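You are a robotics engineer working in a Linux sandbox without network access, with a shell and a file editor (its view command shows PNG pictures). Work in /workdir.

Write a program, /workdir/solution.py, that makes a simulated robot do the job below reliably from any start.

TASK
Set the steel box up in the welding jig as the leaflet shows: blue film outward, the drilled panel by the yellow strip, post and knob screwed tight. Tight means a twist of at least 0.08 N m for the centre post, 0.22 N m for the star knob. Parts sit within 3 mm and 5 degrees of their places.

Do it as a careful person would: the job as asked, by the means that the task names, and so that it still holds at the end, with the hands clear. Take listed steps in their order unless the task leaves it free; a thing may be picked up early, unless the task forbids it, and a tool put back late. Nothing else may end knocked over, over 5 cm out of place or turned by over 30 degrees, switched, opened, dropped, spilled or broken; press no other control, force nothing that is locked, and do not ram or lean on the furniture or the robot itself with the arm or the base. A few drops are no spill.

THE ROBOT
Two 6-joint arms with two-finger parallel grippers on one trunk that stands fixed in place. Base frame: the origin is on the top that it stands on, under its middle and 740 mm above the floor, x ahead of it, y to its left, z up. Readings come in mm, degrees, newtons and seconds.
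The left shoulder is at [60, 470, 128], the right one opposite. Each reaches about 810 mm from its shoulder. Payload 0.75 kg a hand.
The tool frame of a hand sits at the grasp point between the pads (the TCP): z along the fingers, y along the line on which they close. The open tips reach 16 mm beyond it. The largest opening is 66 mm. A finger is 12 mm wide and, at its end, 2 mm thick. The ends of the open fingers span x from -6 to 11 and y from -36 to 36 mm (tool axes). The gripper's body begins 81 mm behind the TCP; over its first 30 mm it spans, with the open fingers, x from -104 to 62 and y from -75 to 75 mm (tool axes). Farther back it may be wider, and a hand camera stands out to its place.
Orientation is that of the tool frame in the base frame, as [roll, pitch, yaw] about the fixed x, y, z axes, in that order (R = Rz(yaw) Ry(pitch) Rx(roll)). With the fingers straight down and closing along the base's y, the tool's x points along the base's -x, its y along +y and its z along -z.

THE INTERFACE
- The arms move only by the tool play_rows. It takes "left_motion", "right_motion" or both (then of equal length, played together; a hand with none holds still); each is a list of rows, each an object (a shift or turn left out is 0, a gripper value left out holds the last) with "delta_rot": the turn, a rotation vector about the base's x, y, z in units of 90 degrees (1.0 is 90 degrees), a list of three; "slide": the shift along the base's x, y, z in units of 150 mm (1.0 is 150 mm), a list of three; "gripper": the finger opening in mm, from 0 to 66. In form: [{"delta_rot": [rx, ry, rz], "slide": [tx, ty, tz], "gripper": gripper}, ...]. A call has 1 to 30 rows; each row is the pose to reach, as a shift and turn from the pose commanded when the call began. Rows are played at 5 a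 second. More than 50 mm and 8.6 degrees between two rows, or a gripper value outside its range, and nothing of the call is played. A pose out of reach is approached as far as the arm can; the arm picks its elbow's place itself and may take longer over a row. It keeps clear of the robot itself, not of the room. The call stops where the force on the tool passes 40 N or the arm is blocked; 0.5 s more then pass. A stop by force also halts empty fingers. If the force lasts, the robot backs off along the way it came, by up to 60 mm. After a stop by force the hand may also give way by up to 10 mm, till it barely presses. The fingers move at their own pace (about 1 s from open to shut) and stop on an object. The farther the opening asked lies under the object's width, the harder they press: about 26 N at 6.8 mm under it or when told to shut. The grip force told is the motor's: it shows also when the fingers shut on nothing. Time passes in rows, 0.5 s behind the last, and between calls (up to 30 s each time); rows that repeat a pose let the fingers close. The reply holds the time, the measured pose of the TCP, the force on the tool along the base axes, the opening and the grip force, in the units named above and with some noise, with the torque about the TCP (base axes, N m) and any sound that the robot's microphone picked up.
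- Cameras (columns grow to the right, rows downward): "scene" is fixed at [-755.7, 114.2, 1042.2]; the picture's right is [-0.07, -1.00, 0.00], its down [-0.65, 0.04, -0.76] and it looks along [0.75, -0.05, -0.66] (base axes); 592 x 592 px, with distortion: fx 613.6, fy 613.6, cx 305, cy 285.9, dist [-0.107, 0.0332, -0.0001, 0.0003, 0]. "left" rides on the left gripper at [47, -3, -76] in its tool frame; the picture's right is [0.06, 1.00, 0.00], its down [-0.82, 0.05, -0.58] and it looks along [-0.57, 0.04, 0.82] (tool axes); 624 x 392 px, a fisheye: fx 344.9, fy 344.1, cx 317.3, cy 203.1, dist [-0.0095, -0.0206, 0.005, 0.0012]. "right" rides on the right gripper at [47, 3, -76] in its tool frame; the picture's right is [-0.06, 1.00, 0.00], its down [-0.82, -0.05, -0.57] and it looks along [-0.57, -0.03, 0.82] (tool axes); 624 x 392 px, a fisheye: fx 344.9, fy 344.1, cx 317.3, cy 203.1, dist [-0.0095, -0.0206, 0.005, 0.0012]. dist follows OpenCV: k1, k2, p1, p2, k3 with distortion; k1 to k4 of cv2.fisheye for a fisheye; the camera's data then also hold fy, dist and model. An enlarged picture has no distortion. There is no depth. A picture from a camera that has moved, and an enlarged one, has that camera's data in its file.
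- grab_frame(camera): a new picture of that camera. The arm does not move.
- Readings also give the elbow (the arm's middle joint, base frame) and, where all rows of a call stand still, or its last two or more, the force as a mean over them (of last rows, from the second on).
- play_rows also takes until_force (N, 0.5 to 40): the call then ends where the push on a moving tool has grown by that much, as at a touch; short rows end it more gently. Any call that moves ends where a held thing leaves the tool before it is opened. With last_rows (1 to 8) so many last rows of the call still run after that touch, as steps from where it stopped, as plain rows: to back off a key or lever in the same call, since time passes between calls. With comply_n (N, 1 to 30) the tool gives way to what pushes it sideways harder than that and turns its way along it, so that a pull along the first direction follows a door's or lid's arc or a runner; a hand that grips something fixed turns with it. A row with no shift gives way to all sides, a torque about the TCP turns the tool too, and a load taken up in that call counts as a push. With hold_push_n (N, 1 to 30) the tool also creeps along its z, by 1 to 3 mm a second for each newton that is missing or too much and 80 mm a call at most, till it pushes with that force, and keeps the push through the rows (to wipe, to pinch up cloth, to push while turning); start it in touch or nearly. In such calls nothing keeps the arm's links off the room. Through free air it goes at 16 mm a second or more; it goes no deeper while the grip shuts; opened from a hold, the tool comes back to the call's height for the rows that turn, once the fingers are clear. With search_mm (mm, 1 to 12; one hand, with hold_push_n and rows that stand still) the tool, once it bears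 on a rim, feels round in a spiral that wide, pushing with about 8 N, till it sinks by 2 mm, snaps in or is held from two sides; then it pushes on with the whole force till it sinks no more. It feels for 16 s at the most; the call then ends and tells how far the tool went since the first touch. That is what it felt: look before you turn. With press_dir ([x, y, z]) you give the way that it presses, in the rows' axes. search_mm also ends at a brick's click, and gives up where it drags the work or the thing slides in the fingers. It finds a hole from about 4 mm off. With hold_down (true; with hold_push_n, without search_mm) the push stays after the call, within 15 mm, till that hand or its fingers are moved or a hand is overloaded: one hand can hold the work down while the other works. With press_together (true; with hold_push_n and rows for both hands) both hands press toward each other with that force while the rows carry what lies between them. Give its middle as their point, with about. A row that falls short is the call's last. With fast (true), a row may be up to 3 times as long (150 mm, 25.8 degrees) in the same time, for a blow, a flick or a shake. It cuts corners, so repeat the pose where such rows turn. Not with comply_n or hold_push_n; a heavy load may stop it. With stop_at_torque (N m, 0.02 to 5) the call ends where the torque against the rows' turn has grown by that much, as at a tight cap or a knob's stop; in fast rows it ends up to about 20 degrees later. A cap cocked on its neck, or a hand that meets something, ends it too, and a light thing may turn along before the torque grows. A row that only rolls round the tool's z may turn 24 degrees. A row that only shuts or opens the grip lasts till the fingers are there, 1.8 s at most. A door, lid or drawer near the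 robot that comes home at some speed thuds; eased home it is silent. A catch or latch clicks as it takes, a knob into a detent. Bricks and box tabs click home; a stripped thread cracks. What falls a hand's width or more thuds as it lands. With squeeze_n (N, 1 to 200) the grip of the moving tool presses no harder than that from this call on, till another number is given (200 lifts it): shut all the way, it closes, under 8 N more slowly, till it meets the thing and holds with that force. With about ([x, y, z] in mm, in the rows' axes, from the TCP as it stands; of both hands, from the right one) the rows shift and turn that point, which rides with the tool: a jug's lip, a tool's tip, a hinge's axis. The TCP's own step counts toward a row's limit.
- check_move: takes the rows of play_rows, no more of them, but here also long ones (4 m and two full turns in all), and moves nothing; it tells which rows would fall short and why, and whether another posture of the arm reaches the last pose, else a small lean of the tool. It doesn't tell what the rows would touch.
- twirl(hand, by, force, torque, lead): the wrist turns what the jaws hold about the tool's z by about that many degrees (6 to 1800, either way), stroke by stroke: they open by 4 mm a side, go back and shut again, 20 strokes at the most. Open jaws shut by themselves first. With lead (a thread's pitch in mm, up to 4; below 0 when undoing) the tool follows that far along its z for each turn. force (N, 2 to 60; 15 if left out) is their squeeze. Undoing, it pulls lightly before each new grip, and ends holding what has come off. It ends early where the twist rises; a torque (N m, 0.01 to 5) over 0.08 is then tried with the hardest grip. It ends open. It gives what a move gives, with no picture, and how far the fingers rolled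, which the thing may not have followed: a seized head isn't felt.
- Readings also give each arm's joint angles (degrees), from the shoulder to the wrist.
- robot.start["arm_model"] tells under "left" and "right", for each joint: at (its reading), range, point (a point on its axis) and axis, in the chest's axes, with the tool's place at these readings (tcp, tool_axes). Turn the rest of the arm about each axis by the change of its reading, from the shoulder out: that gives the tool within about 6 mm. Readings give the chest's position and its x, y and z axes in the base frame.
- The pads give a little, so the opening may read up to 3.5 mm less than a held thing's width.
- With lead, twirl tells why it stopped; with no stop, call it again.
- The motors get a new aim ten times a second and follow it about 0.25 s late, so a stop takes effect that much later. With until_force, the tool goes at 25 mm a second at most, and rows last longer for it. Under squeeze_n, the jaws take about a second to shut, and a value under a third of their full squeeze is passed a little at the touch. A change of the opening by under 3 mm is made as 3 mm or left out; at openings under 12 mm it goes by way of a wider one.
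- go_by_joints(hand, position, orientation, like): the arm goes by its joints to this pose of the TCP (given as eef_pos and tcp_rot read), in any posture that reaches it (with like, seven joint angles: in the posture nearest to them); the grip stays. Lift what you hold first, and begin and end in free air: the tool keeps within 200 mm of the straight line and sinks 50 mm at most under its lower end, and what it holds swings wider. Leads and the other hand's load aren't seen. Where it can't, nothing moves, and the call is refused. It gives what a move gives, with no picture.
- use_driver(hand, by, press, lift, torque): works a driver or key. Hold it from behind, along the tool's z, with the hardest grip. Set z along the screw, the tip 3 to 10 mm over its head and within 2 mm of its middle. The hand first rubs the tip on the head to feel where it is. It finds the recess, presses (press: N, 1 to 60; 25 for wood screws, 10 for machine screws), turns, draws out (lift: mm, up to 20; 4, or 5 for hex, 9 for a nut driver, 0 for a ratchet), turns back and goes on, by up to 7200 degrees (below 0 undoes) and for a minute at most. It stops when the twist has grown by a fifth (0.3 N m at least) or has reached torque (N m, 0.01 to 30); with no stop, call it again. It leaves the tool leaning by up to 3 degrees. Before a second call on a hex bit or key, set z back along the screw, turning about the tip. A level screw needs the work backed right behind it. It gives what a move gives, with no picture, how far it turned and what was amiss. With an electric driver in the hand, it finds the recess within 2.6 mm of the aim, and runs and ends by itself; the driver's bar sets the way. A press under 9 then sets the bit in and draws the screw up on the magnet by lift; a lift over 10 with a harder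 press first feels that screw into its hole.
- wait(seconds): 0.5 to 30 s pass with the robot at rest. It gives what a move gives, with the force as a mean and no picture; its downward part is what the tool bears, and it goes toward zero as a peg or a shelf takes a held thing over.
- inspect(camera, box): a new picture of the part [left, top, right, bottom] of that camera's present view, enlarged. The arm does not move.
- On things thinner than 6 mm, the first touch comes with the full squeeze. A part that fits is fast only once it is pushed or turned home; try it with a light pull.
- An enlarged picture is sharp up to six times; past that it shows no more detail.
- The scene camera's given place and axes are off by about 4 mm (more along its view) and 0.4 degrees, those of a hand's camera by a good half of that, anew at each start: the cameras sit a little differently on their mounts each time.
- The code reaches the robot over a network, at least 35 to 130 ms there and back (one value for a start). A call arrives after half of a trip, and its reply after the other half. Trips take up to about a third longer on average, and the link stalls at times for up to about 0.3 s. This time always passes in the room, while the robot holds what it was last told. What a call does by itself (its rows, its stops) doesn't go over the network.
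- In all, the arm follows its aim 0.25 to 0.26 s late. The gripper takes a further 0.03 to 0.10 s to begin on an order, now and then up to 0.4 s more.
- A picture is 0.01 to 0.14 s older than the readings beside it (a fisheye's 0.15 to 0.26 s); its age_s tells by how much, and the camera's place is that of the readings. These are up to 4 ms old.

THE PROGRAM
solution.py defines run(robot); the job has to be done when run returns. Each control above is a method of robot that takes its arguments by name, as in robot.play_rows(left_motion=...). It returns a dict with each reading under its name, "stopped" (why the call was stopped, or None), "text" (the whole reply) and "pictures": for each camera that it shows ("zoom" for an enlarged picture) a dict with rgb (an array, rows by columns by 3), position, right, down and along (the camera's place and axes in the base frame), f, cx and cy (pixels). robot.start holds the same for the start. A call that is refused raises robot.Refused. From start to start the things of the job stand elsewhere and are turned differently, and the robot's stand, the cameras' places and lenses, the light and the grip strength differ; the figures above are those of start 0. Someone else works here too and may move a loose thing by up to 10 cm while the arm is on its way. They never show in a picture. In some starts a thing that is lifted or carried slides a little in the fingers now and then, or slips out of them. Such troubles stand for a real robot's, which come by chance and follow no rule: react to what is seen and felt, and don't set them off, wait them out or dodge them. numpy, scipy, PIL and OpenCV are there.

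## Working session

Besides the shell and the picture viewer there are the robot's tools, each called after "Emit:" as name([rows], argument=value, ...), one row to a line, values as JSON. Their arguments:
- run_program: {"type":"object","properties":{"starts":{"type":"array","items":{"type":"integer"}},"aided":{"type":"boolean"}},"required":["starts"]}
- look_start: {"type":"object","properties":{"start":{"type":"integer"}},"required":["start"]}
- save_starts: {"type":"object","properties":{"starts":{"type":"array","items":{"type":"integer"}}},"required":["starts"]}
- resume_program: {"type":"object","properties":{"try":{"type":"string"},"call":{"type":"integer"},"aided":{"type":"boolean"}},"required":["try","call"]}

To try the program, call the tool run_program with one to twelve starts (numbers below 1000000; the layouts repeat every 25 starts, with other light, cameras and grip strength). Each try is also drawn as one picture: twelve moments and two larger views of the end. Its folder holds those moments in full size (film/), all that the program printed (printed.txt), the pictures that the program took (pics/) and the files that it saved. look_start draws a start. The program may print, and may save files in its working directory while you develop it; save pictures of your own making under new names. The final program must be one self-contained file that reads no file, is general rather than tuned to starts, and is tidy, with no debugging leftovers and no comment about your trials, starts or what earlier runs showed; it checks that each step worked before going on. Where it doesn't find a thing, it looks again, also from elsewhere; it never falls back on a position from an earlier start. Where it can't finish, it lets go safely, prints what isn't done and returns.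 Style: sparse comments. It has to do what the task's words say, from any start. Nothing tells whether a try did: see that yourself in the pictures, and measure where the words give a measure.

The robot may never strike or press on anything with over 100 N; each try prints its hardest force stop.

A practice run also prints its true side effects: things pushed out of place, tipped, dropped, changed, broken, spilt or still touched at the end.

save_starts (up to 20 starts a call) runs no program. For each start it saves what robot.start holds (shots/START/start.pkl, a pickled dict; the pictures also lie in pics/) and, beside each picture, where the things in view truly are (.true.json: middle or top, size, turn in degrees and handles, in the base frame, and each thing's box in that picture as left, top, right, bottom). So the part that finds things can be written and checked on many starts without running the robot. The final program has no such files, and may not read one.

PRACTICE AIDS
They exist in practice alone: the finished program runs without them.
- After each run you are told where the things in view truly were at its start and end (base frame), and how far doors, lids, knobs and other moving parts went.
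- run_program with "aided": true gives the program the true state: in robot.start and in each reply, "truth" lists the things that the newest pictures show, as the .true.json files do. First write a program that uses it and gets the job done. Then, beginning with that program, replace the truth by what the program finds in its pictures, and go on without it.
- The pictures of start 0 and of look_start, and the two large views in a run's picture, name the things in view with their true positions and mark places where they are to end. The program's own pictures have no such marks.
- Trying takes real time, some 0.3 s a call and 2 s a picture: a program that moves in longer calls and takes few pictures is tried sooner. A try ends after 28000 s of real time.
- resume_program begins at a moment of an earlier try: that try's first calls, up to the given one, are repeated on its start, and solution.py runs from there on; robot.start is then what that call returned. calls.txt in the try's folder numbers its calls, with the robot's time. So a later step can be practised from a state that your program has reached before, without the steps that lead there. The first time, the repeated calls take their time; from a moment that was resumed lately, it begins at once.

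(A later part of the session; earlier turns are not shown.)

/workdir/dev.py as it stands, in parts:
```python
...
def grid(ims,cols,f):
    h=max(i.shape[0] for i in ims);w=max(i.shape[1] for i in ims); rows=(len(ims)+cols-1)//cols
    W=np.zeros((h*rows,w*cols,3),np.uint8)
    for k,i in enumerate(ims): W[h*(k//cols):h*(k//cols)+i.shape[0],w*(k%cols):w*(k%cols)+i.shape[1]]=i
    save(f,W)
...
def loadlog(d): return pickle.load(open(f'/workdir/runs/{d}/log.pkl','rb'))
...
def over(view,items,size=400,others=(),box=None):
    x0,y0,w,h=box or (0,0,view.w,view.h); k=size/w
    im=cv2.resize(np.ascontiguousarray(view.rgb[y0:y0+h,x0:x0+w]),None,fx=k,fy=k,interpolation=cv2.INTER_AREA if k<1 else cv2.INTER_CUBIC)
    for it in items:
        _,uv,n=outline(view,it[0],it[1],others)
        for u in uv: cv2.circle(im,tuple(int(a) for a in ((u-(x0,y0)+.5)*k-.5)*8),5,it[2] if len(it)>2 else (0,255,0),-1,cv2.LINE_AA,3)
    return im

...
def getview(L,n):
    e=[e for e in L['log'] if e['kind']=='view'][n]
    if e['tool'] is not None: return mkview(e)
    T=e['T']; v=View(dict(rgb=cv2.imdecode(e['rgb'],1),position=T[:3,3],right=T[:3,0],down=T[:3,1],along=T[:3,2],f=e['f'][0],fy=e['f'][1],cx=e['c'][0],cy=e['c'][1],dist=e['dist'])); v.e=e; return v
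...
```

```bash
cd /workdir; ls runs/043_start53/pics | wc -l; ls runs/041_start79/pics | sed -n 84,92p | tr '\n' ' '; python3 - <<'E'
from dev import *
ims=[]
for d,ns in (('041_start79',(85,86,87)),('043_start53',(60,61,62))):
    f=sorted(glob.glob('runs/%s/pics/*.png'%d)); print(len(f),f[:3])
    try:
        L=loadlog(d)
        for n in ns: ims.append(over(getview(L,n),[],430))
    except Exception as e:
        print(e)
        f=[x for x in f if 'left' in x or 'zoom' in x]
        for n in ns: ims.append(cv2.resize(np.array(Image.open(f[n+1]).convert('RGB')),(430,270)))
grid(ims,3,'/tmp/a.png')
E
sed -n 151,161p src/h_find.py; sed -n 219,338p src/h_find.py; grep -n "def new_panel" -A16 src/d_things.py
```

```text
694
1046_left.png 1049_left.json 1049_left.png 1052_left.json 1052_left.png 1055_left.json 1055_left.png 1058_left.json 1058_left.png 421 ['runs/041_start79/pics/000_left.png', 'runs/041_start79/pics/000_right.png', 'runs/041_start79/pics/000_scene.png']
347 ['runs/043_start53/pics/000_left.png', 'runs/043_start53/pics/000_right.png', 'runs/043_start53/pics/000_scene.png']
def polish_standing(view, panel, others):
    """Fit a panel in a slot, where it may have come to lean."""
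    def leaning(turn):
        T = panel.T @ pose(R=rot(X * turn))
        return refine([view], panel.shape, T, (1.5, 0.7, 0.1, 1, 0.05, 0.7), (6, 4, 3, 2), others)

    fit = leaning(0)
    other = best(leaning(turn) for turn in (-2, 2, -4, 4, -6, 6) if fit.share < 0.85)
    return other if other.share > fit.share + 0.1 else fit


def tumbled(view, thing, spot, level, others):
    """The likeliest poses of a part that may have fallen any way up."""
    eye, tries = view.T[:3, 3], []
    for tilt in range(0, 181, 20):
        for spin in np.arange(0, thing.period, 20 / max(0.01, math.sin(math.radians(tilt)))):
            R = rot(X * tilt) @ rz(spin)
            height = apply(thing.lying(R, spot, level), thing.middle)[2]
            centre = eye + (spot - eye) * (height - eye[2]) / (spot[2] - eye[2])
            tries += search(view, thing.shape, thing.lying(R, centre, level), 12, range(0, 360, 15), others, centre)[:1]
    return likeliest(tries, 12)


def find_things(views, thing, world, count=1):
    """Poses of things of one kind, from patches of their colour that nothing known explains."""
    others = world.screens(thing)
    masks = world.screens(thing, world.board)
    size = np.prod(np.sort(np.ptp(thing.skin, axis=0))[1:])
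    patches = []
    tops = [0.0] + [top for _, top in world.tops(thing)] * (thing.last is not None)
    for view, top in itertools.product(views, tops):
        for area, P in blobs(view, thing.colour, top + thing.middle[2], 0.15 * size, masks):
            spot = P.mean(0)
            T = thing.lying(thing.rests[0][0], spot, top)
            near = spot[0] > -170 and norm(spot[:2] - world.shoulder[:2]) < 880
            if near and area < 3.5 * size and top in [0] + world.levels(spot, thing):
                whole = shown(view, thing, T, others)[1] * min(1.0, area / size + 0.4)
                patches.append((whole ** 3 / norm(spot - view.T[:3, 3]), view, spot))
    found, tried = [], []
    twins = [t.centre for t in world.known(thing) if t.name == thing.name]
    for _, view, spot in sorted(patches, key=lambda p: -p[0])[:12 * count]:
        taken = [apply(f.T, thing.middle) for f in found if f.share > 0.8]
        if sum(norm(spot - s) < 25 for s in tried) < 2 and all(norm((spot - s)[:2]) > thing.radius for s in taken):
            tried.append(spot)
            fit = fit_at(view, thing, spot, 0.3 * thing.radius, world.levels(spot, thing), others)
            fit.share *= min(1.0, 0.4 + shown(view, thing, fit.T, others)[1])
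            new = all(norm(apply(fit.T, thing.middle) - centre) > 0.5 * thing.radius for centre in twins)
            doubts = (abs(thing.askew(fit.T)) > 8) + sum(norm(spot - place) < thing.radius for place in thing.not_at)
            sure = fit.share > 0.55 + 0.1 * min(2, doubts) and fit.count > 40
            if new and sure and coloured(view, thing, fit.T, others) > 0.4:
                found.append(fit)
            if sum(f.share > 0.8 for f in found) == count:
                break
    poses = []
    for fit in sorted(found, key=lambda f: -f.share):
        if all(norm(apply(fit.T, thing.middle) - apply(T, thing.middle)) > thing.radius for T in poses):
            poses.append(fit.T)
    return poses[:count]


def clearest(views, thing, T, others, count):
    """The pictures that show a thing best."""
    ranks = [shown(v, thing, T, others)[1] ** 3 / norm(apply(T, thing.middle) - v.T[:3, 3]) for v in views]
    return [views[k] for k in np.argsort(ranks)[::-1][:count] if ranks[k] > 1e-4]


def find_on_peg(views, post, world):
    others, options = world.screens(post), []
    for side in (-75, 75):
        T = pose(apply(world.board.T, (side, 0, 12)))
        fits = [polish(view, post, U, others) for view in clearest(views, post, T, others, 3)
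                for _, U in search(view, post.shape, T, 6, others=others)]
        options += [(np.mean([f.share for f in fits]), best(fits))] if fits else []
    fit = max(options, key=lambda o: o[0], default=(0, best([])))[1]
    return fit.T if fit.share > 0.55 else None


def find_on_jig(views, post, world):
    """The post standing or lying on the plate, from which its colour does not set it off."""
    others, jig, tries = world.screens(post), world.jig, []
    for view in clearest(views, jig, jig.T, [], 1):
        for (R, period), x, y in itertools.product(post.rests, range(-100, 101, 40), range(-80, 81, 40)):
            T = post.lying(R, apply(jig.T, (x, y, 0)), FEET + PLATE)
            tries += search(view, post.shape, T, 22, range(0, period, 5), others, apply(T, post.middle))[:1]
        tries = [(score, T) for score, T in tries if coloured(view, post, T, others) > 0.7]
    fit = best(refine(clearest(views, post, T, others, 3), post.shape, T, (5, 5, 0.3, 0.3, 0.3, 5), (5, 4, 3, 2),
                      others, pose(apply(T, post.middle))) for T in likeliest(tries, 12))
    return fit.T if fit.share > 0.54 and fit.count > 150 else None


def levelled(T, height=0.0):
    return pose((*T[:2, 3], height), rz(heading(T[:3, 0])))


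def find_rack(views, world):
    """The rack, by the blue panels that stand in it."""
    others = world.screens(world.rack, *world.panels)
    row = make_rack()
    for x in RACK_SLOTS:
        row.boxes.append((vec(x - 1, -50, 10), vec(x + 1, 50, 80)))
        for side in (1, -1):
            for z, face in ((80, Z), (72.5, X * side)):
                row.line((x + side, -42, z), (x + side, 42, z), face)
    patches, fits = [], []
    for view in views:
        found = [P for area, P in blobs(view, "blue", 50, 500, others)
                 if area < 40000 and norm(P.mean(0) - world.shoulder) < 700]
        groups = [np.vstack([Q for Q in found if norm(Q.mean(0) - P.mean(0)) < 170]) for P in found]
        patches += [(view, max(groups, key=len))] if groups else []
    for view, P in sorted(patches, key=lambda p: -len(p[1]))[:3]:
        for _, T in search(view, row, pose(P.mean(0) * (1, 1, 0)), 50, range(0, 180, 4), others)[:2]:
            fits += [refine([view], row, T @ pose(X * step), (8, 8, 0.1, 0.02, 0.02, 4), (4, 3, 2), others)
                     for step in (-46, 0, 46)]
    return levelled(best(fits).T) if best(fits).share > 0.5 else None


def sort_panels(views, panels, world):
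    """Which panel stands in which slot of the rack, and which way its film faces."""
    slots = [world.rack.T @ slot for slot in world.free_slots()]
    scores = np.zeros((len(slots), len(panels), 2))
    for i, slot in enumerate(slots):
        others = world.screens(*panels) + [(world.short[0].shape, T) for T in slots if T is not slot]
        for view in clearest(views, world.plain, slot, others, 5):
            for j, k in np.ndindex(len(panels), 2):
                T = slot @ pose(R=rz(180 * k))
                fit = refine([view], panels[j].shape, T, (2, 2, 1, 0.3, 0.3, 0.5), (3, 2), others)
                facing = unit(view.T[:3, 3] - T[:3, 3]) @ T[:3, 1]
                scores[i, j, k] += max(fit.score, -100) + 600 * facing * (coloured(view, panels[j], T, others) - 0.2)
    for i, j in zip(*linear_sum_assignment(-scores.max(2))):
        if scores[i, j].max() > 100:
            panels[j].T, panels[j].base = slots[i] @ pose(R=rz(180 * scores[i, j].argmax())), world.rack
100:def new_panel(name, half, drilled=False):
101-    handles = [Handle((x, 0, 63), Y, 2, 8, abs(x) / 20, (1, -1)) for x in (0, -20, 20)]
102-    return Part(name, make_panel(half, drilled), "blue", half * 0.0022, handles, [(ON_SIDE, 180)])
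103-
104-
105-def new_cover():
106-    handles = [Handle((0, 0, 19.5 + rise), rz(a) @ Y, 24, 7, cost)
107-               for a in ANY_WAY for rise, cost in ((0, 0), (3, 0.5), (5, 2))]
108-    return Part("cover", make_cover(), "grey", 0.36, handles, [(UPRIGHT, 180)], 180)
109-
110-
111-def new_knob():
112-    handles = [Handle((0, 0, 17.5), X, 40, 6), Handle((0, 0, 17.5), Y, 33.5, 6, 1), Handle((0, 0, 15.5), X, 40, 3, 1)]
113-    handles += [Handle((0, 0, 17.5), X, 40, 5, 1 + abs(a) / 8, skew=Y * a) for a in (-12, 12, -24, 24, -36, 36)]
114-    handles += [Handle((0, 0, 3 - abs(a) / 9), X, 19, 2.5, 2.2 + abs(a) / 12, skew=Y * a) for a in range(-18, 19, 6)]
115-    handles += [Handle((0, 0, 12), Z, 23.7, 5, 3 + abs(a) / 8, (1, -1), Y * a) for a in (0, -15, 15, -30, 30)]
116-    rests = [(UPRIGHT, 60), (rot(X * 55.5), 360), (ON_SIDE, 360), (OVERTURNED, 60)]
```

View /tmp/a.png

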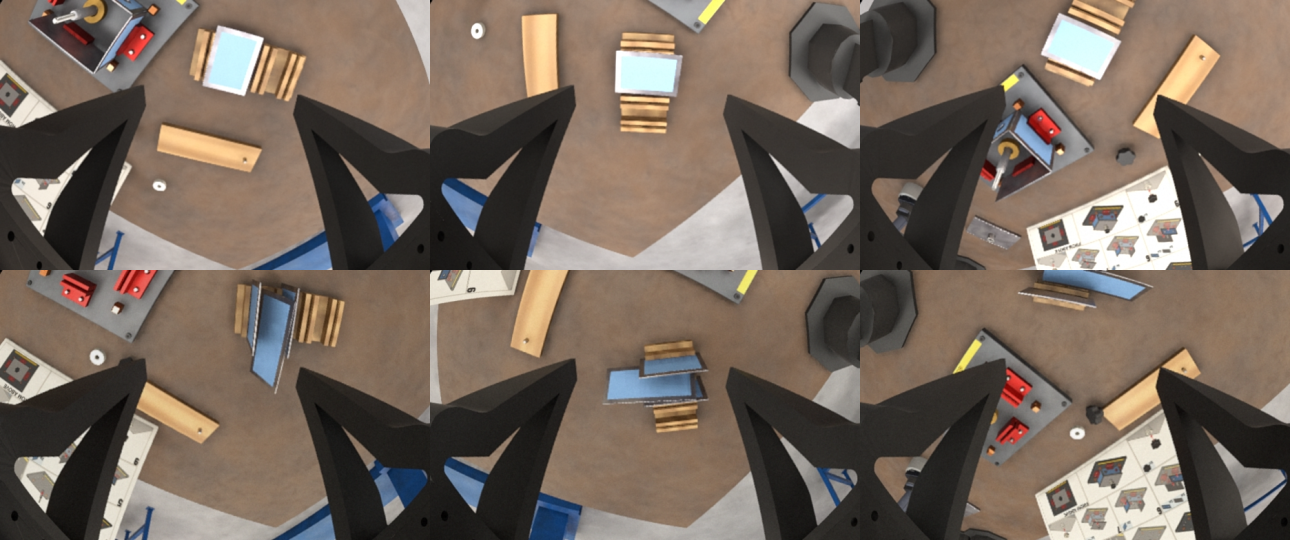

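Emit:
run_program(starts=[148,149,150,151,152,153,154,155,156,157], aided=true)

```text
start 148: the program ran to its end; ended at 2581 s after 1538 calls; force stops 0; side effects: none; picture: runs/054_start148/film.png
truly, at the start (base frame, mm): slotted block middle [112.0, 258.0, 14.0], turned -35.0 degrees; drilled side panel middle [454.0, 570.0, 45.0], turned -41.0 degrees; slotted block middle [225.0, 380.0, 14.0], turned -104.0 degrees; short side panel middle [424.0, 536.0, 45.0], turned -41.0 degrees; slotted block middle [227.0, 69.0, 14.0], turned 99.0 degrees; long side panel middle [484.0, 605.0, 45.0], turned -41.0 degrees; slotted block middle [411.0, 126.0, 14.0], turned 42.0 degrees; short side panel middle [394.0, 501.0, 45.0], turned -41.0 degrees; purge ring middle [745.0, 332.0, 7.0], turned -158.0 degrees; top cover middle [83.0, -123.0, 15.0], turned -124.0 degrees; thrust washer middle [529.0, 485.0, 14.0], turned 160.0 degrees; centre post middle [613.0, 518.0, 70.0], turned -135.0 degrees; star knob middle [471.0, 378.0, 18.0], turned -31.0 degrees; panel rack middle [439.0, 553.0, 14.0], turned -131.0 degrees
truly, at the end (base frame, mm): slotted block middle [253.0, 189.0, 30.0], turned -45.0 degrees; drilled side panel middle [278.0, 287.0, 56.0], turned -135.0 degrees; slotted block middle [270.0, 295.0, 30.0], turned -135.0 degrees; short side panel middle [405.0, 496.0, 29.0], turned -40.0 degrees; slotted block middle [377.0, 313.0, 30.0], turned 135.0 degrees; long side panel middle [351.0, 215.0, 56.0], turned 45.0 degrees; slotted block middle [359.0, 207.0, 30.0], turned 45.0 degrees; short side panel middle [368.0, 305.0, 56.0], turned 136.0 degrees; purge ring middle [315.0, 251.0, 23.0], turned 96.0 degrees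; top cover middle [83.0, -123.0, 15.0], turned -124.0 degrees; thrust washer middle [529.0, 485.0, 14.0], turned 158.0 degrees; centre post middle [315.0, 251.0, 74.0], turned 90.0 degrees; star knob middle [471.0, 378.0, 18.0], turned -31.0 degrees; panel rack middle [438.0, 553.0, 14.0], turned -131.0 degrees; peg board middle [561.0, 465.0, 12.0], turned -135.0 degrees
238 v24 TIGHT centre post 0.23
604 v77 TROUBLE the arm was stopped on its way
774 v108 TROUBLE the short panel is not where it was seen
924 v136 TROUBLE the short panel is not where it was seen
1075 v164 TROUBLE the short panel is not where it was seen
1225 v192 TROUBLE the short panel is not where it was seen
1376 v220 TROUBLE the short panel is not where it was seen
1526 v248 TROUBLE the short panel is not where it was seen
1677 v276 TROUBLE the short panel is not where it was seen
1828 v304 TROUBLE the short panel is not where it was seen
1978 v332 TROUBLE the short panel is not where it was seen
2129 v360 TROUBLE the short panel is not where it was seen
2279 v388 TROUBLE the short panel is not where it was seen
2428 v416 TROUBLE the short panel is not where it was seen
2577 v444 TROUBLE the short panel is not where it was seen
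Stopped because the short panel cannot be brought to its place. Not done: set the short panel in place, set the cover in place, set the washer in place, set the star knob in place, tighten the star knob.
real 1626 s, sim 2581 s, cpu 224 s, peak 555 MB

start 149: the program ran to its end; ended at 1449 s after 887 calls; force stops 0; side effects: none; picture: runs/054_start149/film.png
truly, at the start (base frame, mm): slotted block middle [106.0, 293.0, 14.0], turned -144.0 degrees; drilled side panel middle [366.0, 445.0, 45.0], turned -32.0 degrees; slotted block middle [120.0, -22.0, 14.0], turned 103.0 degrees; short side panel middle [342.0, 406.0, 45.0], turned -32.0 degrees; slotted block middle [54.0, 69.0, 14.0], turned -46.0 degrees; long side panel middle [391.0, 484.0, 45.0], turned -32.0 degrees; slotted block middle [189.0, 16.0, 14.0], turned 137.0 degrees; short side panel middle [317.0, 367.0, 45.0], turned -32.0 degrees; purge ring middle [731.0, 378.0, 7.0], turned 64.0 degrees; top cover middle [82.0, -238.0, 15.0], turned 94.0 degrees; thrust washer middle [551.0, 352.0, 17.0], turned -126.0 degrees; centre post middle [608.0, 348.0, 70.0], turned -156.0 degrees; star knob middle [443.0, 214.0, 12.0], turned 141.0 degrees; panel rack middle [354.0, 426.0, 14.0], turned -122.0 degrees; peg board middle [540.0, 317.0, 12.0], turned -156.0 degrees
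truly, at the end (base frame, mm): slotted block middle [200.0, 225.0, 30.0], turned -135.0 degrees; drilled side panel middle [208.0, 217.0, 56.0], turned -135.0 degrees; slotted block middle [288.0, 136.0, 30.0], turned 45.0 degrees; short side panel middle [189.0, 126.0, 56.0], turned -44.0 degrees; slotted block middle [306.0, 242.0, 30.0], turned 135.0 degrees; long side panel middle [280.0, 144.0, 56.0], turned 45.0 degrees; slotted block middle [182.0, 118.0, 30.0], turned -44.0 degrees; short side panel middle [297.0, 233.0, 56.0], turned 135.0 degrees; purge ring middle [244.0, 180.0, 23.0], turned -74.0 degrees; top cover middle [243.0, 179.0, 98.0], turned 45.0 degrees; thrust washer middle [243.0, 180.0, 118.0], turned 68.0 degrees; centre post middle [244.0, 180.0, 75.0], turned 83.0 degrees; star knob middle [244.0, 180.0, 135.0], turned -85.0 degrees; leaflet middle [497.0, -5.0, 133.0], turned -140.0 degrees; panel rack middle [354.0, 426.0, 14.0], turned -122.0 degrees; peg board middle [540.0, 317.0, 12.0], turned -156.0 degrees
277 v24 TIGHT centre post 0.20
714 v80 TROUBLE not in place short panel
861 v100 TROUBLE the cover cannot be taken where it lies
1445 v131 TIGHT star knob 0.58
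1445 v131 DONE
real 1293 s, sim 1449 s, cpu 250 s, peak 335 MB

start 150: the program ran to its end; ended at 1577 s after 719 calls; force stops 0; side effects: none; picture: runs/054_start150/film.png
truly, at the start (base frame, mm): slotted block middle [422.0, 146.0, 14.0], turned -1.0 degrees; drilled side panel middle [454.0, 492.0, 45.0], turned -62.0 degrees; slotted block middle [344.0, 56.0, 14.0], turned -148.0 degrees; short side panel middle [413.0, 470.0, 45.0], turned -62.0 degrees; slotted block middle [92.0, 115.0, 14.0], turned 55.0 degrees; long side panel middle [495.0, 513.0, 45.0], turned -62.0 degrees; slotted block middle [214.0, 63.0, 14.0], turned -154.0 degrees; short side panel middle [373.0, 449.0, 45.0], turned -62.0 degrees; purge ring middle [659.0, 492.0, 7.0], turned 42.0 degrees; top cover middle [153.0, -81.0, 15.0], turned -31.0 degrees; thrust washer middle [778.0, 344.0, 5.0], turned 162.0 degrees; centre post middle [584.0, 421.0, 70.0], turned -106.0 degrees; star knob middle [528.0, 199.0, 12.0], turned 160.0 degrees; panel rack middle [434.0, 481.0, 14.0], turned -152.0 degrees; peg board middle [563.0, 349.0, 12.0], turned -106.0 degrees
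truly, at the end (base frame, mm): slotted block middle [271.0, 296.0, 30.0], turned -134.0 degrees; drilled side panel middle [279.0, 287.0, 56.0], turned -134.0 degrees; slotted block middle [359.0, 207.0, 30.0], turned 45.0 degrees; short side panel middle [261.0, 197.0, 56.0], turned -45.0 degrees; slotted block middle [252.0, 189.0, 30.0], turned -45.0 degrees; long side panel middle [351.0, 215.0, 56.0], turned 45.0 degrees; slotted block middle [377.0, 313.0, 30.0], turned 135.0 degrees; short side panel middle [369.0, 305.0, 56.0], turned 135.0 degrees; top cover middle [315.0, 251.0, 98.0], turned -135.0 degrees; thrust washer middle [840.0, 336.0, 5.0], turned 162.0 degrees; centre post middle [315.0, 251.0, 74.0], turned -105.0 degrees; star knob middle [528.0, 199.0, 12.0], turned 160.0 degrees; peg board middle [563.0, 349.0, 12.0], turned -106.0 degrees; panel rack middle [433.0, 481.0, 14.0], turned -152.0 degrees; leaflet middle [601.0, 101.0, 133.0], turned -137.0 degrees
282 v24 TIGHT centre post 0.15
753 v94 TROUBLE the washer was missed
799 v97 TROUBLE the washer cannot be taken where it lies
878 v102 TROUBLE the washer cannot be taken where it lies
954 v107 TROUBLE the washer cannot be taken where it lies
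1032 v112 TROUBLE the washer cannot be taken where it lies
1109 v117 TROUBLE the washer cannot be taken where it lies
1187 v122 TROUBLE the washer cannot be taken where it lies
1266 v127 TROUBLE the washer cannot be taken where it lies
1342 v132 TROUBLE the washer cannot be taken where it lies
1412 v137 TROUBLE the washer cannot be taken where it lies
1478 v142 TROUBLE the washer cannot be taken where it lies
1544 v147 TROUBLE the washer cannot be taken where it lies
Stopped because the washer cannot be brought to its place. Not done: set the washer in place, set the star knob in place, tighten the star knob.
real 1586 s, sim 1577 s, cpu 653 s, peak 330 MB

start 151: the program ran to its end; ended at 1240 s after 859 calls; force stops 0; side effects: none; picture: runs/054_start151/film.png
truly, at the start (base frame, mm): slotted block middle [187.0, 156.0, 14.0], turned 118.0 degrees; drilled side panel middle [518.0, 503.0, 45.0], turned -38.0 degrees; slotted block middle [357.0, 157.0, 14.0], turned 110.0 degrees; short side panel middle [490.0, 466.0, 45.0], turned -38.0 degrees; slotted block middle [457.0, 232.0, 14.0], turned 146.0 degrees; long side panel middle [547.0, 539.0, 45.0], turned -38.0 degrees; slotted block middle [86.0, 54.0, 14.0], turned -88.0 degrees; short side panel middle [462.0, 430.0, 45.0], turned -38.0 degrees; purge ring middle [668.0, 338.0, 7.0], turned 56.0 degrees; top cover middle [254.0, -26.0, 15.0], turned 135.0 degrees; thrust washer middle [707.0, 671.0, 5.0], turned 132.0 degrees; centre post middle [696.0, 479.0, 70.0], turned -139.0 degrees; star knob middle [538.0, 365.0, 15.0], turned 174.0 degrees; panel rack middle [504.0, 484.0, 14.0], turned -128.0 degrees; peg board middle [639.0, 430.0, 12.0], turned -139.0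 degrees
truly, at the end (base frame, mm): slotted block middle [253.0, 260.0, 30.0], turned -45.0 degrees; drilled side panel middle [279.0, 359.0, 56.0], turned -134.0 degrees; slotted block middle [359.0, 277.0, 30.0], turned 45.0 degrees; short side panel middle [261.0, 269.0, 56.0], turned -45.0 degrees; slotted block middle [270.0, 366.0, 30.0], turned -134.0 degrees; slotted block middle [377.0, 383.0, 30.0], turned 136.0 degrees; short side panel middle [369.0, 376.0, 56.0], turned 135.0 degrees; purge ring middle [315.0, 322.0, 23.0], turned -167.0 degrees; top cover middle [315.0, 323.0, 98.0], turned -135.0 degrees; thrust washer middle [314.0, 321.0, 118.0], turned -5.0 degrees; centre post middle [315.0, 322.0, 75.0], turned -94.0 degrees; star knob middle [315.0, 322.0, 135.0], turned -168.0 degrees; panel rack middle [504.0, 484.0, 14.0], turned -128.0 degrees; leaflet middle [544.0, 93.0, 133.0], turned -135.0 degrees; peg board middle [640.0, 430.0, 12.0], turned -139.0 degrees
277 v24 TIGHT centre post 0.15
749 v92 TROUBLE the cover does not go home
1236 v112 TIGHT star knob 0.38
1236 v112 DONE
real 1078 s, sim 1240 s, cpu 121 s, peak 332 MB

start 152: the program ran to its end; ended at 1218 s after 833 calls; force stops 0; side effects: none; picture: runs/054_start152/film.png
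truly, at the start (base frame, mm): slotted block middle [143.0, 144.0, 14.0], turned 154.0 degrees; drilled side panel middle [471.0, 532.0, 45.0], turned -51.0 degrees; slotted block middle [143.0, 330.0, 14.0], turned -62.0 degrees; short side panel middle [435.0, 503.0, 45.0], turned -51.0 degrees; slotted block middle [350.0, 53.0, 14.0], turned 105.0 degrees; long side panel middle [507.0, 561.0, 45.0], turned -51.0 degrees; slotted block middle [256.0, 4.0, 14.0], turned -145.0 degrees; short side panel middle [399.0, 474.0, 45.0], turned -51.0 degrees; purge ring middle [597.0, 296.0, 19.0], turned 17.0 degrees; top cover middle [151.0, -164.0, 15.0], turned 131.0 degrees; thrust washer middle [706.0, 468.0, 5.0], turned 83.0 degrees; centre post middle [636.0, 364.0, 70.0], turned -133.0 degrees; star knob middle [517.0, 197.0, 12.0], turned 18.0 degrees; panel rack middle [453.0, 517.0, 14.0], turned -141.0 degrees; peg board middle [585.0, 309.0, 12.0], turned -133.0 degrees; leaflet middle [511.0, -26.0, 133.0], turned -137.0 degrees
truly, at the end (base frame, mm): slotted block middle [377.0, 312.0, 30.0], turned 135.0 degrees; drilled side panel middle [279.0, 287.0, 56.0], turned -134.0 degrees; slotted block middle [253.0, 189.0, 30.0], turned -45.0 degrees; short side panel middle [260.0, 197.0, 56.0], turned -45.0 degrees; slotted block middle [359.0, 207.0, 30.0], turned 45.0 degrees; long side panel middle [351.0, 214.0, 56.0], turned 45.0 degrees; slotted block middle [271.0, 295.0, 30.0], turned -134.0 degrees; short side panel middle [368.0, 304.0, 56.0], turned 135.0 degrees; purge ring middle [315.0, 250.0, 23.0], turned -87.0 degrees; top cover middle [315.0, 250.0, 98.0], turned -135.0 degrees; thrust washer middle [314.0, 250.0, 118.0],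 turned 38.0 degrees; centre post middle [315.0, 251.0, 75.0], turned 110.0 degrees; star knob middle [315.0, 251.0, 135.0], turned 106.0 degrees; peg board middle [585.0, 309.0, 12.0], turned -133.0 degrees; leaflet middle [511.0, -26.0, 133.0], turned -137.0 degrees; panel rack middle [452.0, 517.0, 14.0], turned -141.0 degrees
292 v24 TIGHT centre post 0.17
647 v74 TROUBLE the short panel does not go home
1214 v109 TIGHT star knob 0.36
1214 v109 DONE
real 1032 s, sim 1218 s, cpu 105 s, peak 331 MB

start 153: the program ran to its end; ended at 1184 s after 784 calls; force stops 0; side effects: none; picture: runs/054_start153/film.png
truly, at the start (base frame, mm): slotted block middle [98.0, 278.0, 14.0], turned -42.0 degrees; drilled side panel middle [451.0, 522.0, 45.0], turned -13.0 degrees; slotted block middle [109.0, -14.0, 14.0], turned 42.0 degrees; short side panel middle [441.0, 477.0, 45.0], turned -13.0 degrees; slotted block middle [330.0, 13.0, 14.0], turned 176.0 degrees; long side panel middle [462.0, 566.0, 45.0], turned -13.0 degrees; slotted block middle [45.0, 168.0, 14.0], turned -44.0 degrees; short side panel middle [431.0, 432.0, 45.0], turned -13.0 degrees; purge ring middle [619.0, 539.0, 7.0], turned 156.0 degrees; top cover middle [38.0, -165.0, 15.0], turned 126.0 degrees; thrust washer middle [453.0, 154.0, 5.0], turned 62.0 degrees; centre post middle [647.0, 306.0, 70.0], turned -137.0 degrees; star knob middle [489.0, 210.0, 16.0], turned 136.0 degrees; panel rack middle [446.0, 499.0, 14.0], turned -103.0 degrees; peg board middle [592.0, 255.0, 12.0], turned -137.0 degrees
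truly, at the end (base frame, mm): slotted block middle [342.0, 277.0, 30.0], turned 135.0 degrees; drilled side panel middle [243.0, 252.0, 56.0], turned -135.0 degrees; slotted block middle [217.0, 154.0, 30.0], turned -45.0 degrees; short side panel middle [334.0, 269.0, 56.0], turned 135.0 degrees; slotted block middle [235.0, 260.0, 30.0], turned -135.0 degrees; slotted block middle [324.0, 172.0, 30.0], turned 45.0 degrees; short side panel middle [226.0, 162.0, 56.0], turned -45.0 degrees; purge ring middle [279.0, 216.0, 23.0], turned 81.0 degrees; top cover middle [279.0, 215.0, 98.0], turned 45.0 degrees; thrust washer middle [280.0, 216.0, 118.0], turned -14.0 degrees; centre post middle [279.0, 216.0, 75.0], turned 103.0 degrees; star knob middle [279.0, 216.0, 135.0], turned 177.0 degrees; leaflet middle [551.0, 4.0, 133.0], turned -135.0 degrees; peg board middle [592.0, 255.0, 12.0], turned -137.0 degrees; panel rack middle [446.0, 499.0, 14.0], turned -103.0 degrees
260 v25 TIGHT centre post 0.24
860 v102 TROUBLE there is no way to the place of the star knob
1181 v109 TIGHT star knob 0.37
1181 v109 DONE
real 1050 s, sim 1184 s, cpu 140 s, peak 331 MB

start 154: the program ran to its end; ended at 1166 s after 797 calls; force stops 0; side effects: none; picture: runs/054_start154/film.png
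truly, at the start (base frame, mm): slotted block middle [415.0, 94.0, 14.0], turned -9.0 degrees; drilled side panel middle [436.0, 515.0, 45.0], turned -15.0 degrees; slotted block middle [132.0, 108.0, 14.0], turned -178.0 degrees; short side panel middle [425.0, 470.0, 45.0], turned -15.0 degrees; slotted block middle [91.0, 268.0, 14.0], turned -124.0 degrees; long side panel middle [448.0, 559.0, 45.0], turned -15.0 degrees; slotted block middle [287.0, 26.0, 14.0], turned 46.0 degrees; short side panel middle [413.0, 426.0, 45.0], turned -15.0 degrees; purge ring middle [477.0, 160.0, 7.0], turned -47.0 degrees; top cover middle [239.0, -116.0, 15.0], turned 153.0 degrees; thrust washer middle [707.0, 299.0, 5.0], turned -58.0 degrees; centre post middle [624.0, 491.0, 70.0], turned -108.0 degrees; star knob middle [544.0, 264.0, 12.0], turned 147.0 degrees; panel rack middle [430.0, 492.0, 14.0], turned -105.0 degrees; peg board middle [601.0, 420.0, 12.0], turned -108.0 degrees; leaflet middle [567.0, 30.0, 133.0], turned -136.0 degrees
truly, at the end (base frame, mm): slotted block middle [359.0, 207.0, 30.0], turned 46.0 degrees; drilled side panel middle [279.0, 287.0, 56.0], turned -136.0 degrees; slotted block middle [377.0, 313.0, 30.0], turned 135.0 degrees; short side panel middle [261.0, 197.0, 56.0], turned -44.0 degrees; slotted block middle [271.0, 295.0, 30.0], turned -136.0 degrees; slotted block middle [253.0, 189.0, 30.0], turned -44.0 degrees; short side panel middle [369.0, 305.0, 56.0], turned 135.0 degrees; top cover middle [314.0, 250.0, 98.0], turned 44.0 degrees; thrust washer middle [315.0, 250.0, 118.0], turned -151.0 degrees; centre post middle [315.0, 251.0, 75.0], turned 125.0 degrees; star knob middle [315.0, 251.0, 135.0], turned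 45.0 degrees; panel rack middle [430.0, 492.0, 14.0], turned -105.0 degrees; leaflet middle [567.0, 30.0, 133.0], turned -136.0 degrees; peg board middle [601.0, 420.0, 12.0], turned -108.0 degrees
268 v24 TIGHT centre post 0.16
530 v58 TROUBLE the drilled panel does not go home
1162 v111 TIGHT star knob 0.42
1162 v111 DONE
real 1108 s, sim 1166 s, cpu 163 s, peak 331 MB

start 155: the program ran to its end; ended at 1264 s after 804 calls; force stops 0; side effects: none; picture: runs/054_start155/film.png
truly, at the start (base frame, mm): slotted block middle [203.0, 406.0, 14.0], turned -89.0 degrees; drilled side panel middle [428.0, 522.0, 45.0], turned -60.0 degrees; slotted block middle [-19.0, 141.0, 14.0], turned -122.0 degrees; short side panel middle [388.0, 499.0, 45.0], turned -60.0 degrees; slotted block middle [116.0, 93.0, 14.0], turned -173.0 degrees; long side panel middle [467.0, 545.0, 45.0], turned -60.0 degrees; slotted block middle [301.0, 34.0, 14.0], turned 32.0 degrees; short side panel middle [348.0, 476.0, 45.0], turned -60.0 degrees; purge ring middle [506.0, 348.0, 19.0], turned -161.0 degrees; top cover middle [220.0, -129.0, 15.0], turned 164.0 degrees; thrust washer middle [675.0, 471.0, 5.0], turned -16.0 degrees; centre post middle [617.0, 426.0, 70.0], turned -146.0 degrees; star knob middle [672.0, 286.0, 12.0], turned 169.0 degrees; panel rack middle [408.0, 510.0, 14.0], turned -150.0 degrees; peg board middle [555.0, 384.0, 12.0], turned -146.0 degrees
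truly, at the end (base frame, mm): slotted block middle [359.0, 207.0, 30.0], turned 45.0 degrees; drilled side panel middle [278.0, 288.0, 56.0], turned -135.0 degrees; slotted block middle [270.0, 296.0, 30.0], turned -135.0 degrees; short side panel middle [261.0, 198.0, 56.0], turned -45.0 degrees; slotted block middle [376.0, 313.0, 30.0], turned 135.0 degrees; long side panel middle [351.0, 215.0, 56.0], turned 45.0 degrees; slotted block middle [253.0, 190.0, 30.0], turned -45.0 degrees; short side panel middle [368.0, 305.0, 56.0], turned 135.0 degrees; top cover middle [315.0, 252.0, 98.0], turned 45.0 degrees; thrust washer middle [315.0, 251.0, 118.0], turned -135.0 degrees; centre post middle [315.0, 251.0, 75.0], turned 80.0 degrees; star knob middle [315.0, 251.0, 135.0], turned 60.0 degrees; leaflet middle [541.0, 22.0, 133.0], turned -136.0 degrees; panel rack middle [408.0, 510.0, 14.0], turned -150.0 degrees; peg board middle [555.0, 384.0, 12.0], turned -146.0 degrees
269 v24 TIGHT centre post 0.22
1261 v107 TIGHT star knob 0.38
1261 v107 DONE
real 1133 s, sim 1264 s, cpu 186 s, peak 334 MB

start 156: the program ran to its end; ended at 1229 s after 785 calls; force stops 0; side effects: none; picture: runs/054_start156/film.png
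truly, at the start (base frame, mm): slotted block middle [0.0, 231.0, 14.0], turned -45.0 degrees; drilled side panel middle [422.0, 399.0, 45.0], turned -38.0 degrees; slotted block middle [318.0, 20.0, 14.0], turned 129.0 degrees; short side panel middle [394.0, 362.0, 45.0], turned -38.0 degrees; slotted block middle [66.0, 64.0, 14.0], turned -60.0 degrees; long side panel middle [451.0, 435.0, 45.0], turned -38.0 degrees; slotted block middle [134.0, -9.0, 14.0], turned -112.0 degrees; short side panel middle [366.0, 326.0, 45.0], turned -38.0 degrees; purge ring middle [733.0, 383.0, 7.0], turned -113.0 degrees; top cover middle [135.0, -196.0, 15.0], turned 78.0 degrees; thrust washer middle [490.0, 551.0, 5.0], turned -117.0 degrees; centre post middle [625.0, 359.0, 70.0], turned -148.0 degrees; star knob middle [453.0, 203.0, 12.0], turned 14.0 degrees; panel rack middle [408.0, 380.0, 14.0], turned -128.0 degrees; peg board middle [561.0, 320.0, 12.0], turned -148.0 degrees; leaflet middle [521.0, -5.0, 133.0], turned -133.0 degrees
truly, at the end (base frame, mm): slotted block middle [182.0, 118.0, 30.0], turned -45.0 degrees; drilled side panel middle [208.0, 216.0, 56.0], turned -135.0 degrees; slotted block middle [288.0, 136.0, 30.0], turned 45.0 degrees; short side panel middle [298.0, 233.0, 56.0], turned 135.0 degrees; slotted block middle [306.0, 242.0, 30.0], turned 135.0 degrees; long side panel middle [280.0, 143.0, 56.0], turned 45.0 degrees; slotted block middle [200.0, 225.0, 30.0], turned -135.0 degrees; short side panel middle [190.0, 126.0, 56.0], turned -45.0 degrees; purge ring middle [244.0, 180.0, 23.0], turned 104.0 degrees; top cover middle [245.0, 179.0, 98.0], turned 45.0 degrees; thrust washer middle [245.0, 180.0, 118.0], turned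 -14.0 degrees; centre post middle [244.0, 180.0, 75.0], turned 91.0 degrees; star knob middle [244.0, 180.0, 135.0], turned -61.0 degrees; panel rack middle [408.0, 380.0, 14.0], turned -128.0 degrees; leaflet middle [521.0, -5.0, 133.0], turned -133.0 degrees; peg board middle [560.0, 319.0, 12.0], turned -148.0 degrees
269 v24 TIGHT centre post 0.23
288 v25 TROUBLE the purge ring was missed
352 v32 TROUBLE the arm was stopped
1225 v112 TIGHT star knob 0.34
1225 v112 DONE
real 1088 s, sim 1229 s, cpu 141 s, peak 333 MB

start 157: the program ran to its end; ended at 1500 s after 1173 calls; force stops 0; side effects: none; picture: runs/054_start157/film.png
truly, at the start (base frame, mm): slotted block middle [124.0, 119.0, 14.0], turned -98.0 degrees; drilled side panel middle [429.0, 510.0, 45.0], turned -35.0 degrees; slotted block middle [201.0, 82.0, 14.0], turned 44.0 degrees; short side panel middle [402.0, 472.0, 45.0], turned -35.0 degrees; slotted block middle [257.0, 29.0, 14.0], turned 71.0 degrees; long side panel middle [455.0, 548.0, 45.0], turned -35.0 degrees; slotted block middle [0.0, 188.0, 14.0], turned 63.0 degrees; short side panel middle [376.0, 434.0, 45.0], turned -35.0 degrees; purge ring middle [462.0, 380.0, 7.0], turned 41.0 degrees; top cover middle [215.0, -154.0, 15.0], turned 80.0 degrees; thrust washer middle [686.0, 494.0, 5.0], turned 6.0 degrees; centre post middle [629.0, 428.0, 70.0], turned -145.0 degrees; star knob middle [663.0, 279.0, 12.0], turned -124.0 degrees; panel rack middle [415.0, 491.0, 14.0], turned -125.0 degrees; peg board middle [567.0, 386.0, 12.0], turned -145.0 degrees; leaflet middle [495.0, 36.0, 133.0], turned -131.0 degrees
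truly, at the end (base frame, mm): slotted block middle [377.0, 313.0, 30.0], turned 135.0 degrees; drilled side panel middle [279.0, 287.0, 56.0], turned -135.0 degrees; slotted block middle [253.0, 189.0, 30.0], turned -45.0 degrees; short side panel middle [402.0, 472.0, 45.0], turned -35.0 degrees; slotted block middle [271.0, 295.0, 30.0], turned -135.0 degrees; long side panel middle [436.0, 521.0, 29.0], turned -36.0 degrees; slotted block middle [359.0, 207.0, 30.0], turned 45.0 degrees; short side panel middle [376.0, 434.0, 45.0], turned -35.0 degrees; purge ring middle [315.0, 250.0, 23.0], turned 145.0 degrees; top cover middle [215.0, -154.0, 15.0], turned 80.0 degrees; thrust washer middle [686.0, 494.0, 5.0], turned 6.0 degrees; centre post middle [315.0, 251.0, 74.0], turned 79.0 degrees; star knob middle [663.0, 279.0, 12.0], turned -124.0 degrees; panel rack middle [415.0, 491.0, 14.0], turned -125.0 degrees; peg board middle [567.0, 386.0, 12.0], turned -145.0 degrees
263 v24 TIGHT centre post 0.21
554 v59 TROUBLE the arm was stopped on its way
640 v83 TROUBLE the long panel is not to be found
725 v107 TROUBLE the long panel is not to be found
809 v131 TROUBLE the long panel is not to be found
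893 v155 TROUBLE the long panel is not to be found
978 v179 TROUBLE the long panel is not to be found
1062 v203 TROUBLE the long panel is not to be found
1146 v227 TROUBLE the long panel is not to be found
1229 v251 TROUBLE the long panel is not to be found
1313 v275 TROUBLE the long panel is not to be found
1397 v299 TROUBLE the long panel is not to be found
1481 v323 TROUBLE the long panel is not to be found
Stopped because the long panel cannot be brought to its place. Not done: set the long panel in place, set the short panel in place, set the short panel in place, set the cover in place, set the washer in place, set the star knob in place, tighten the star knob.
real 1193 s, sim 1500 s, cpu 138 s, peak 406 MB
```

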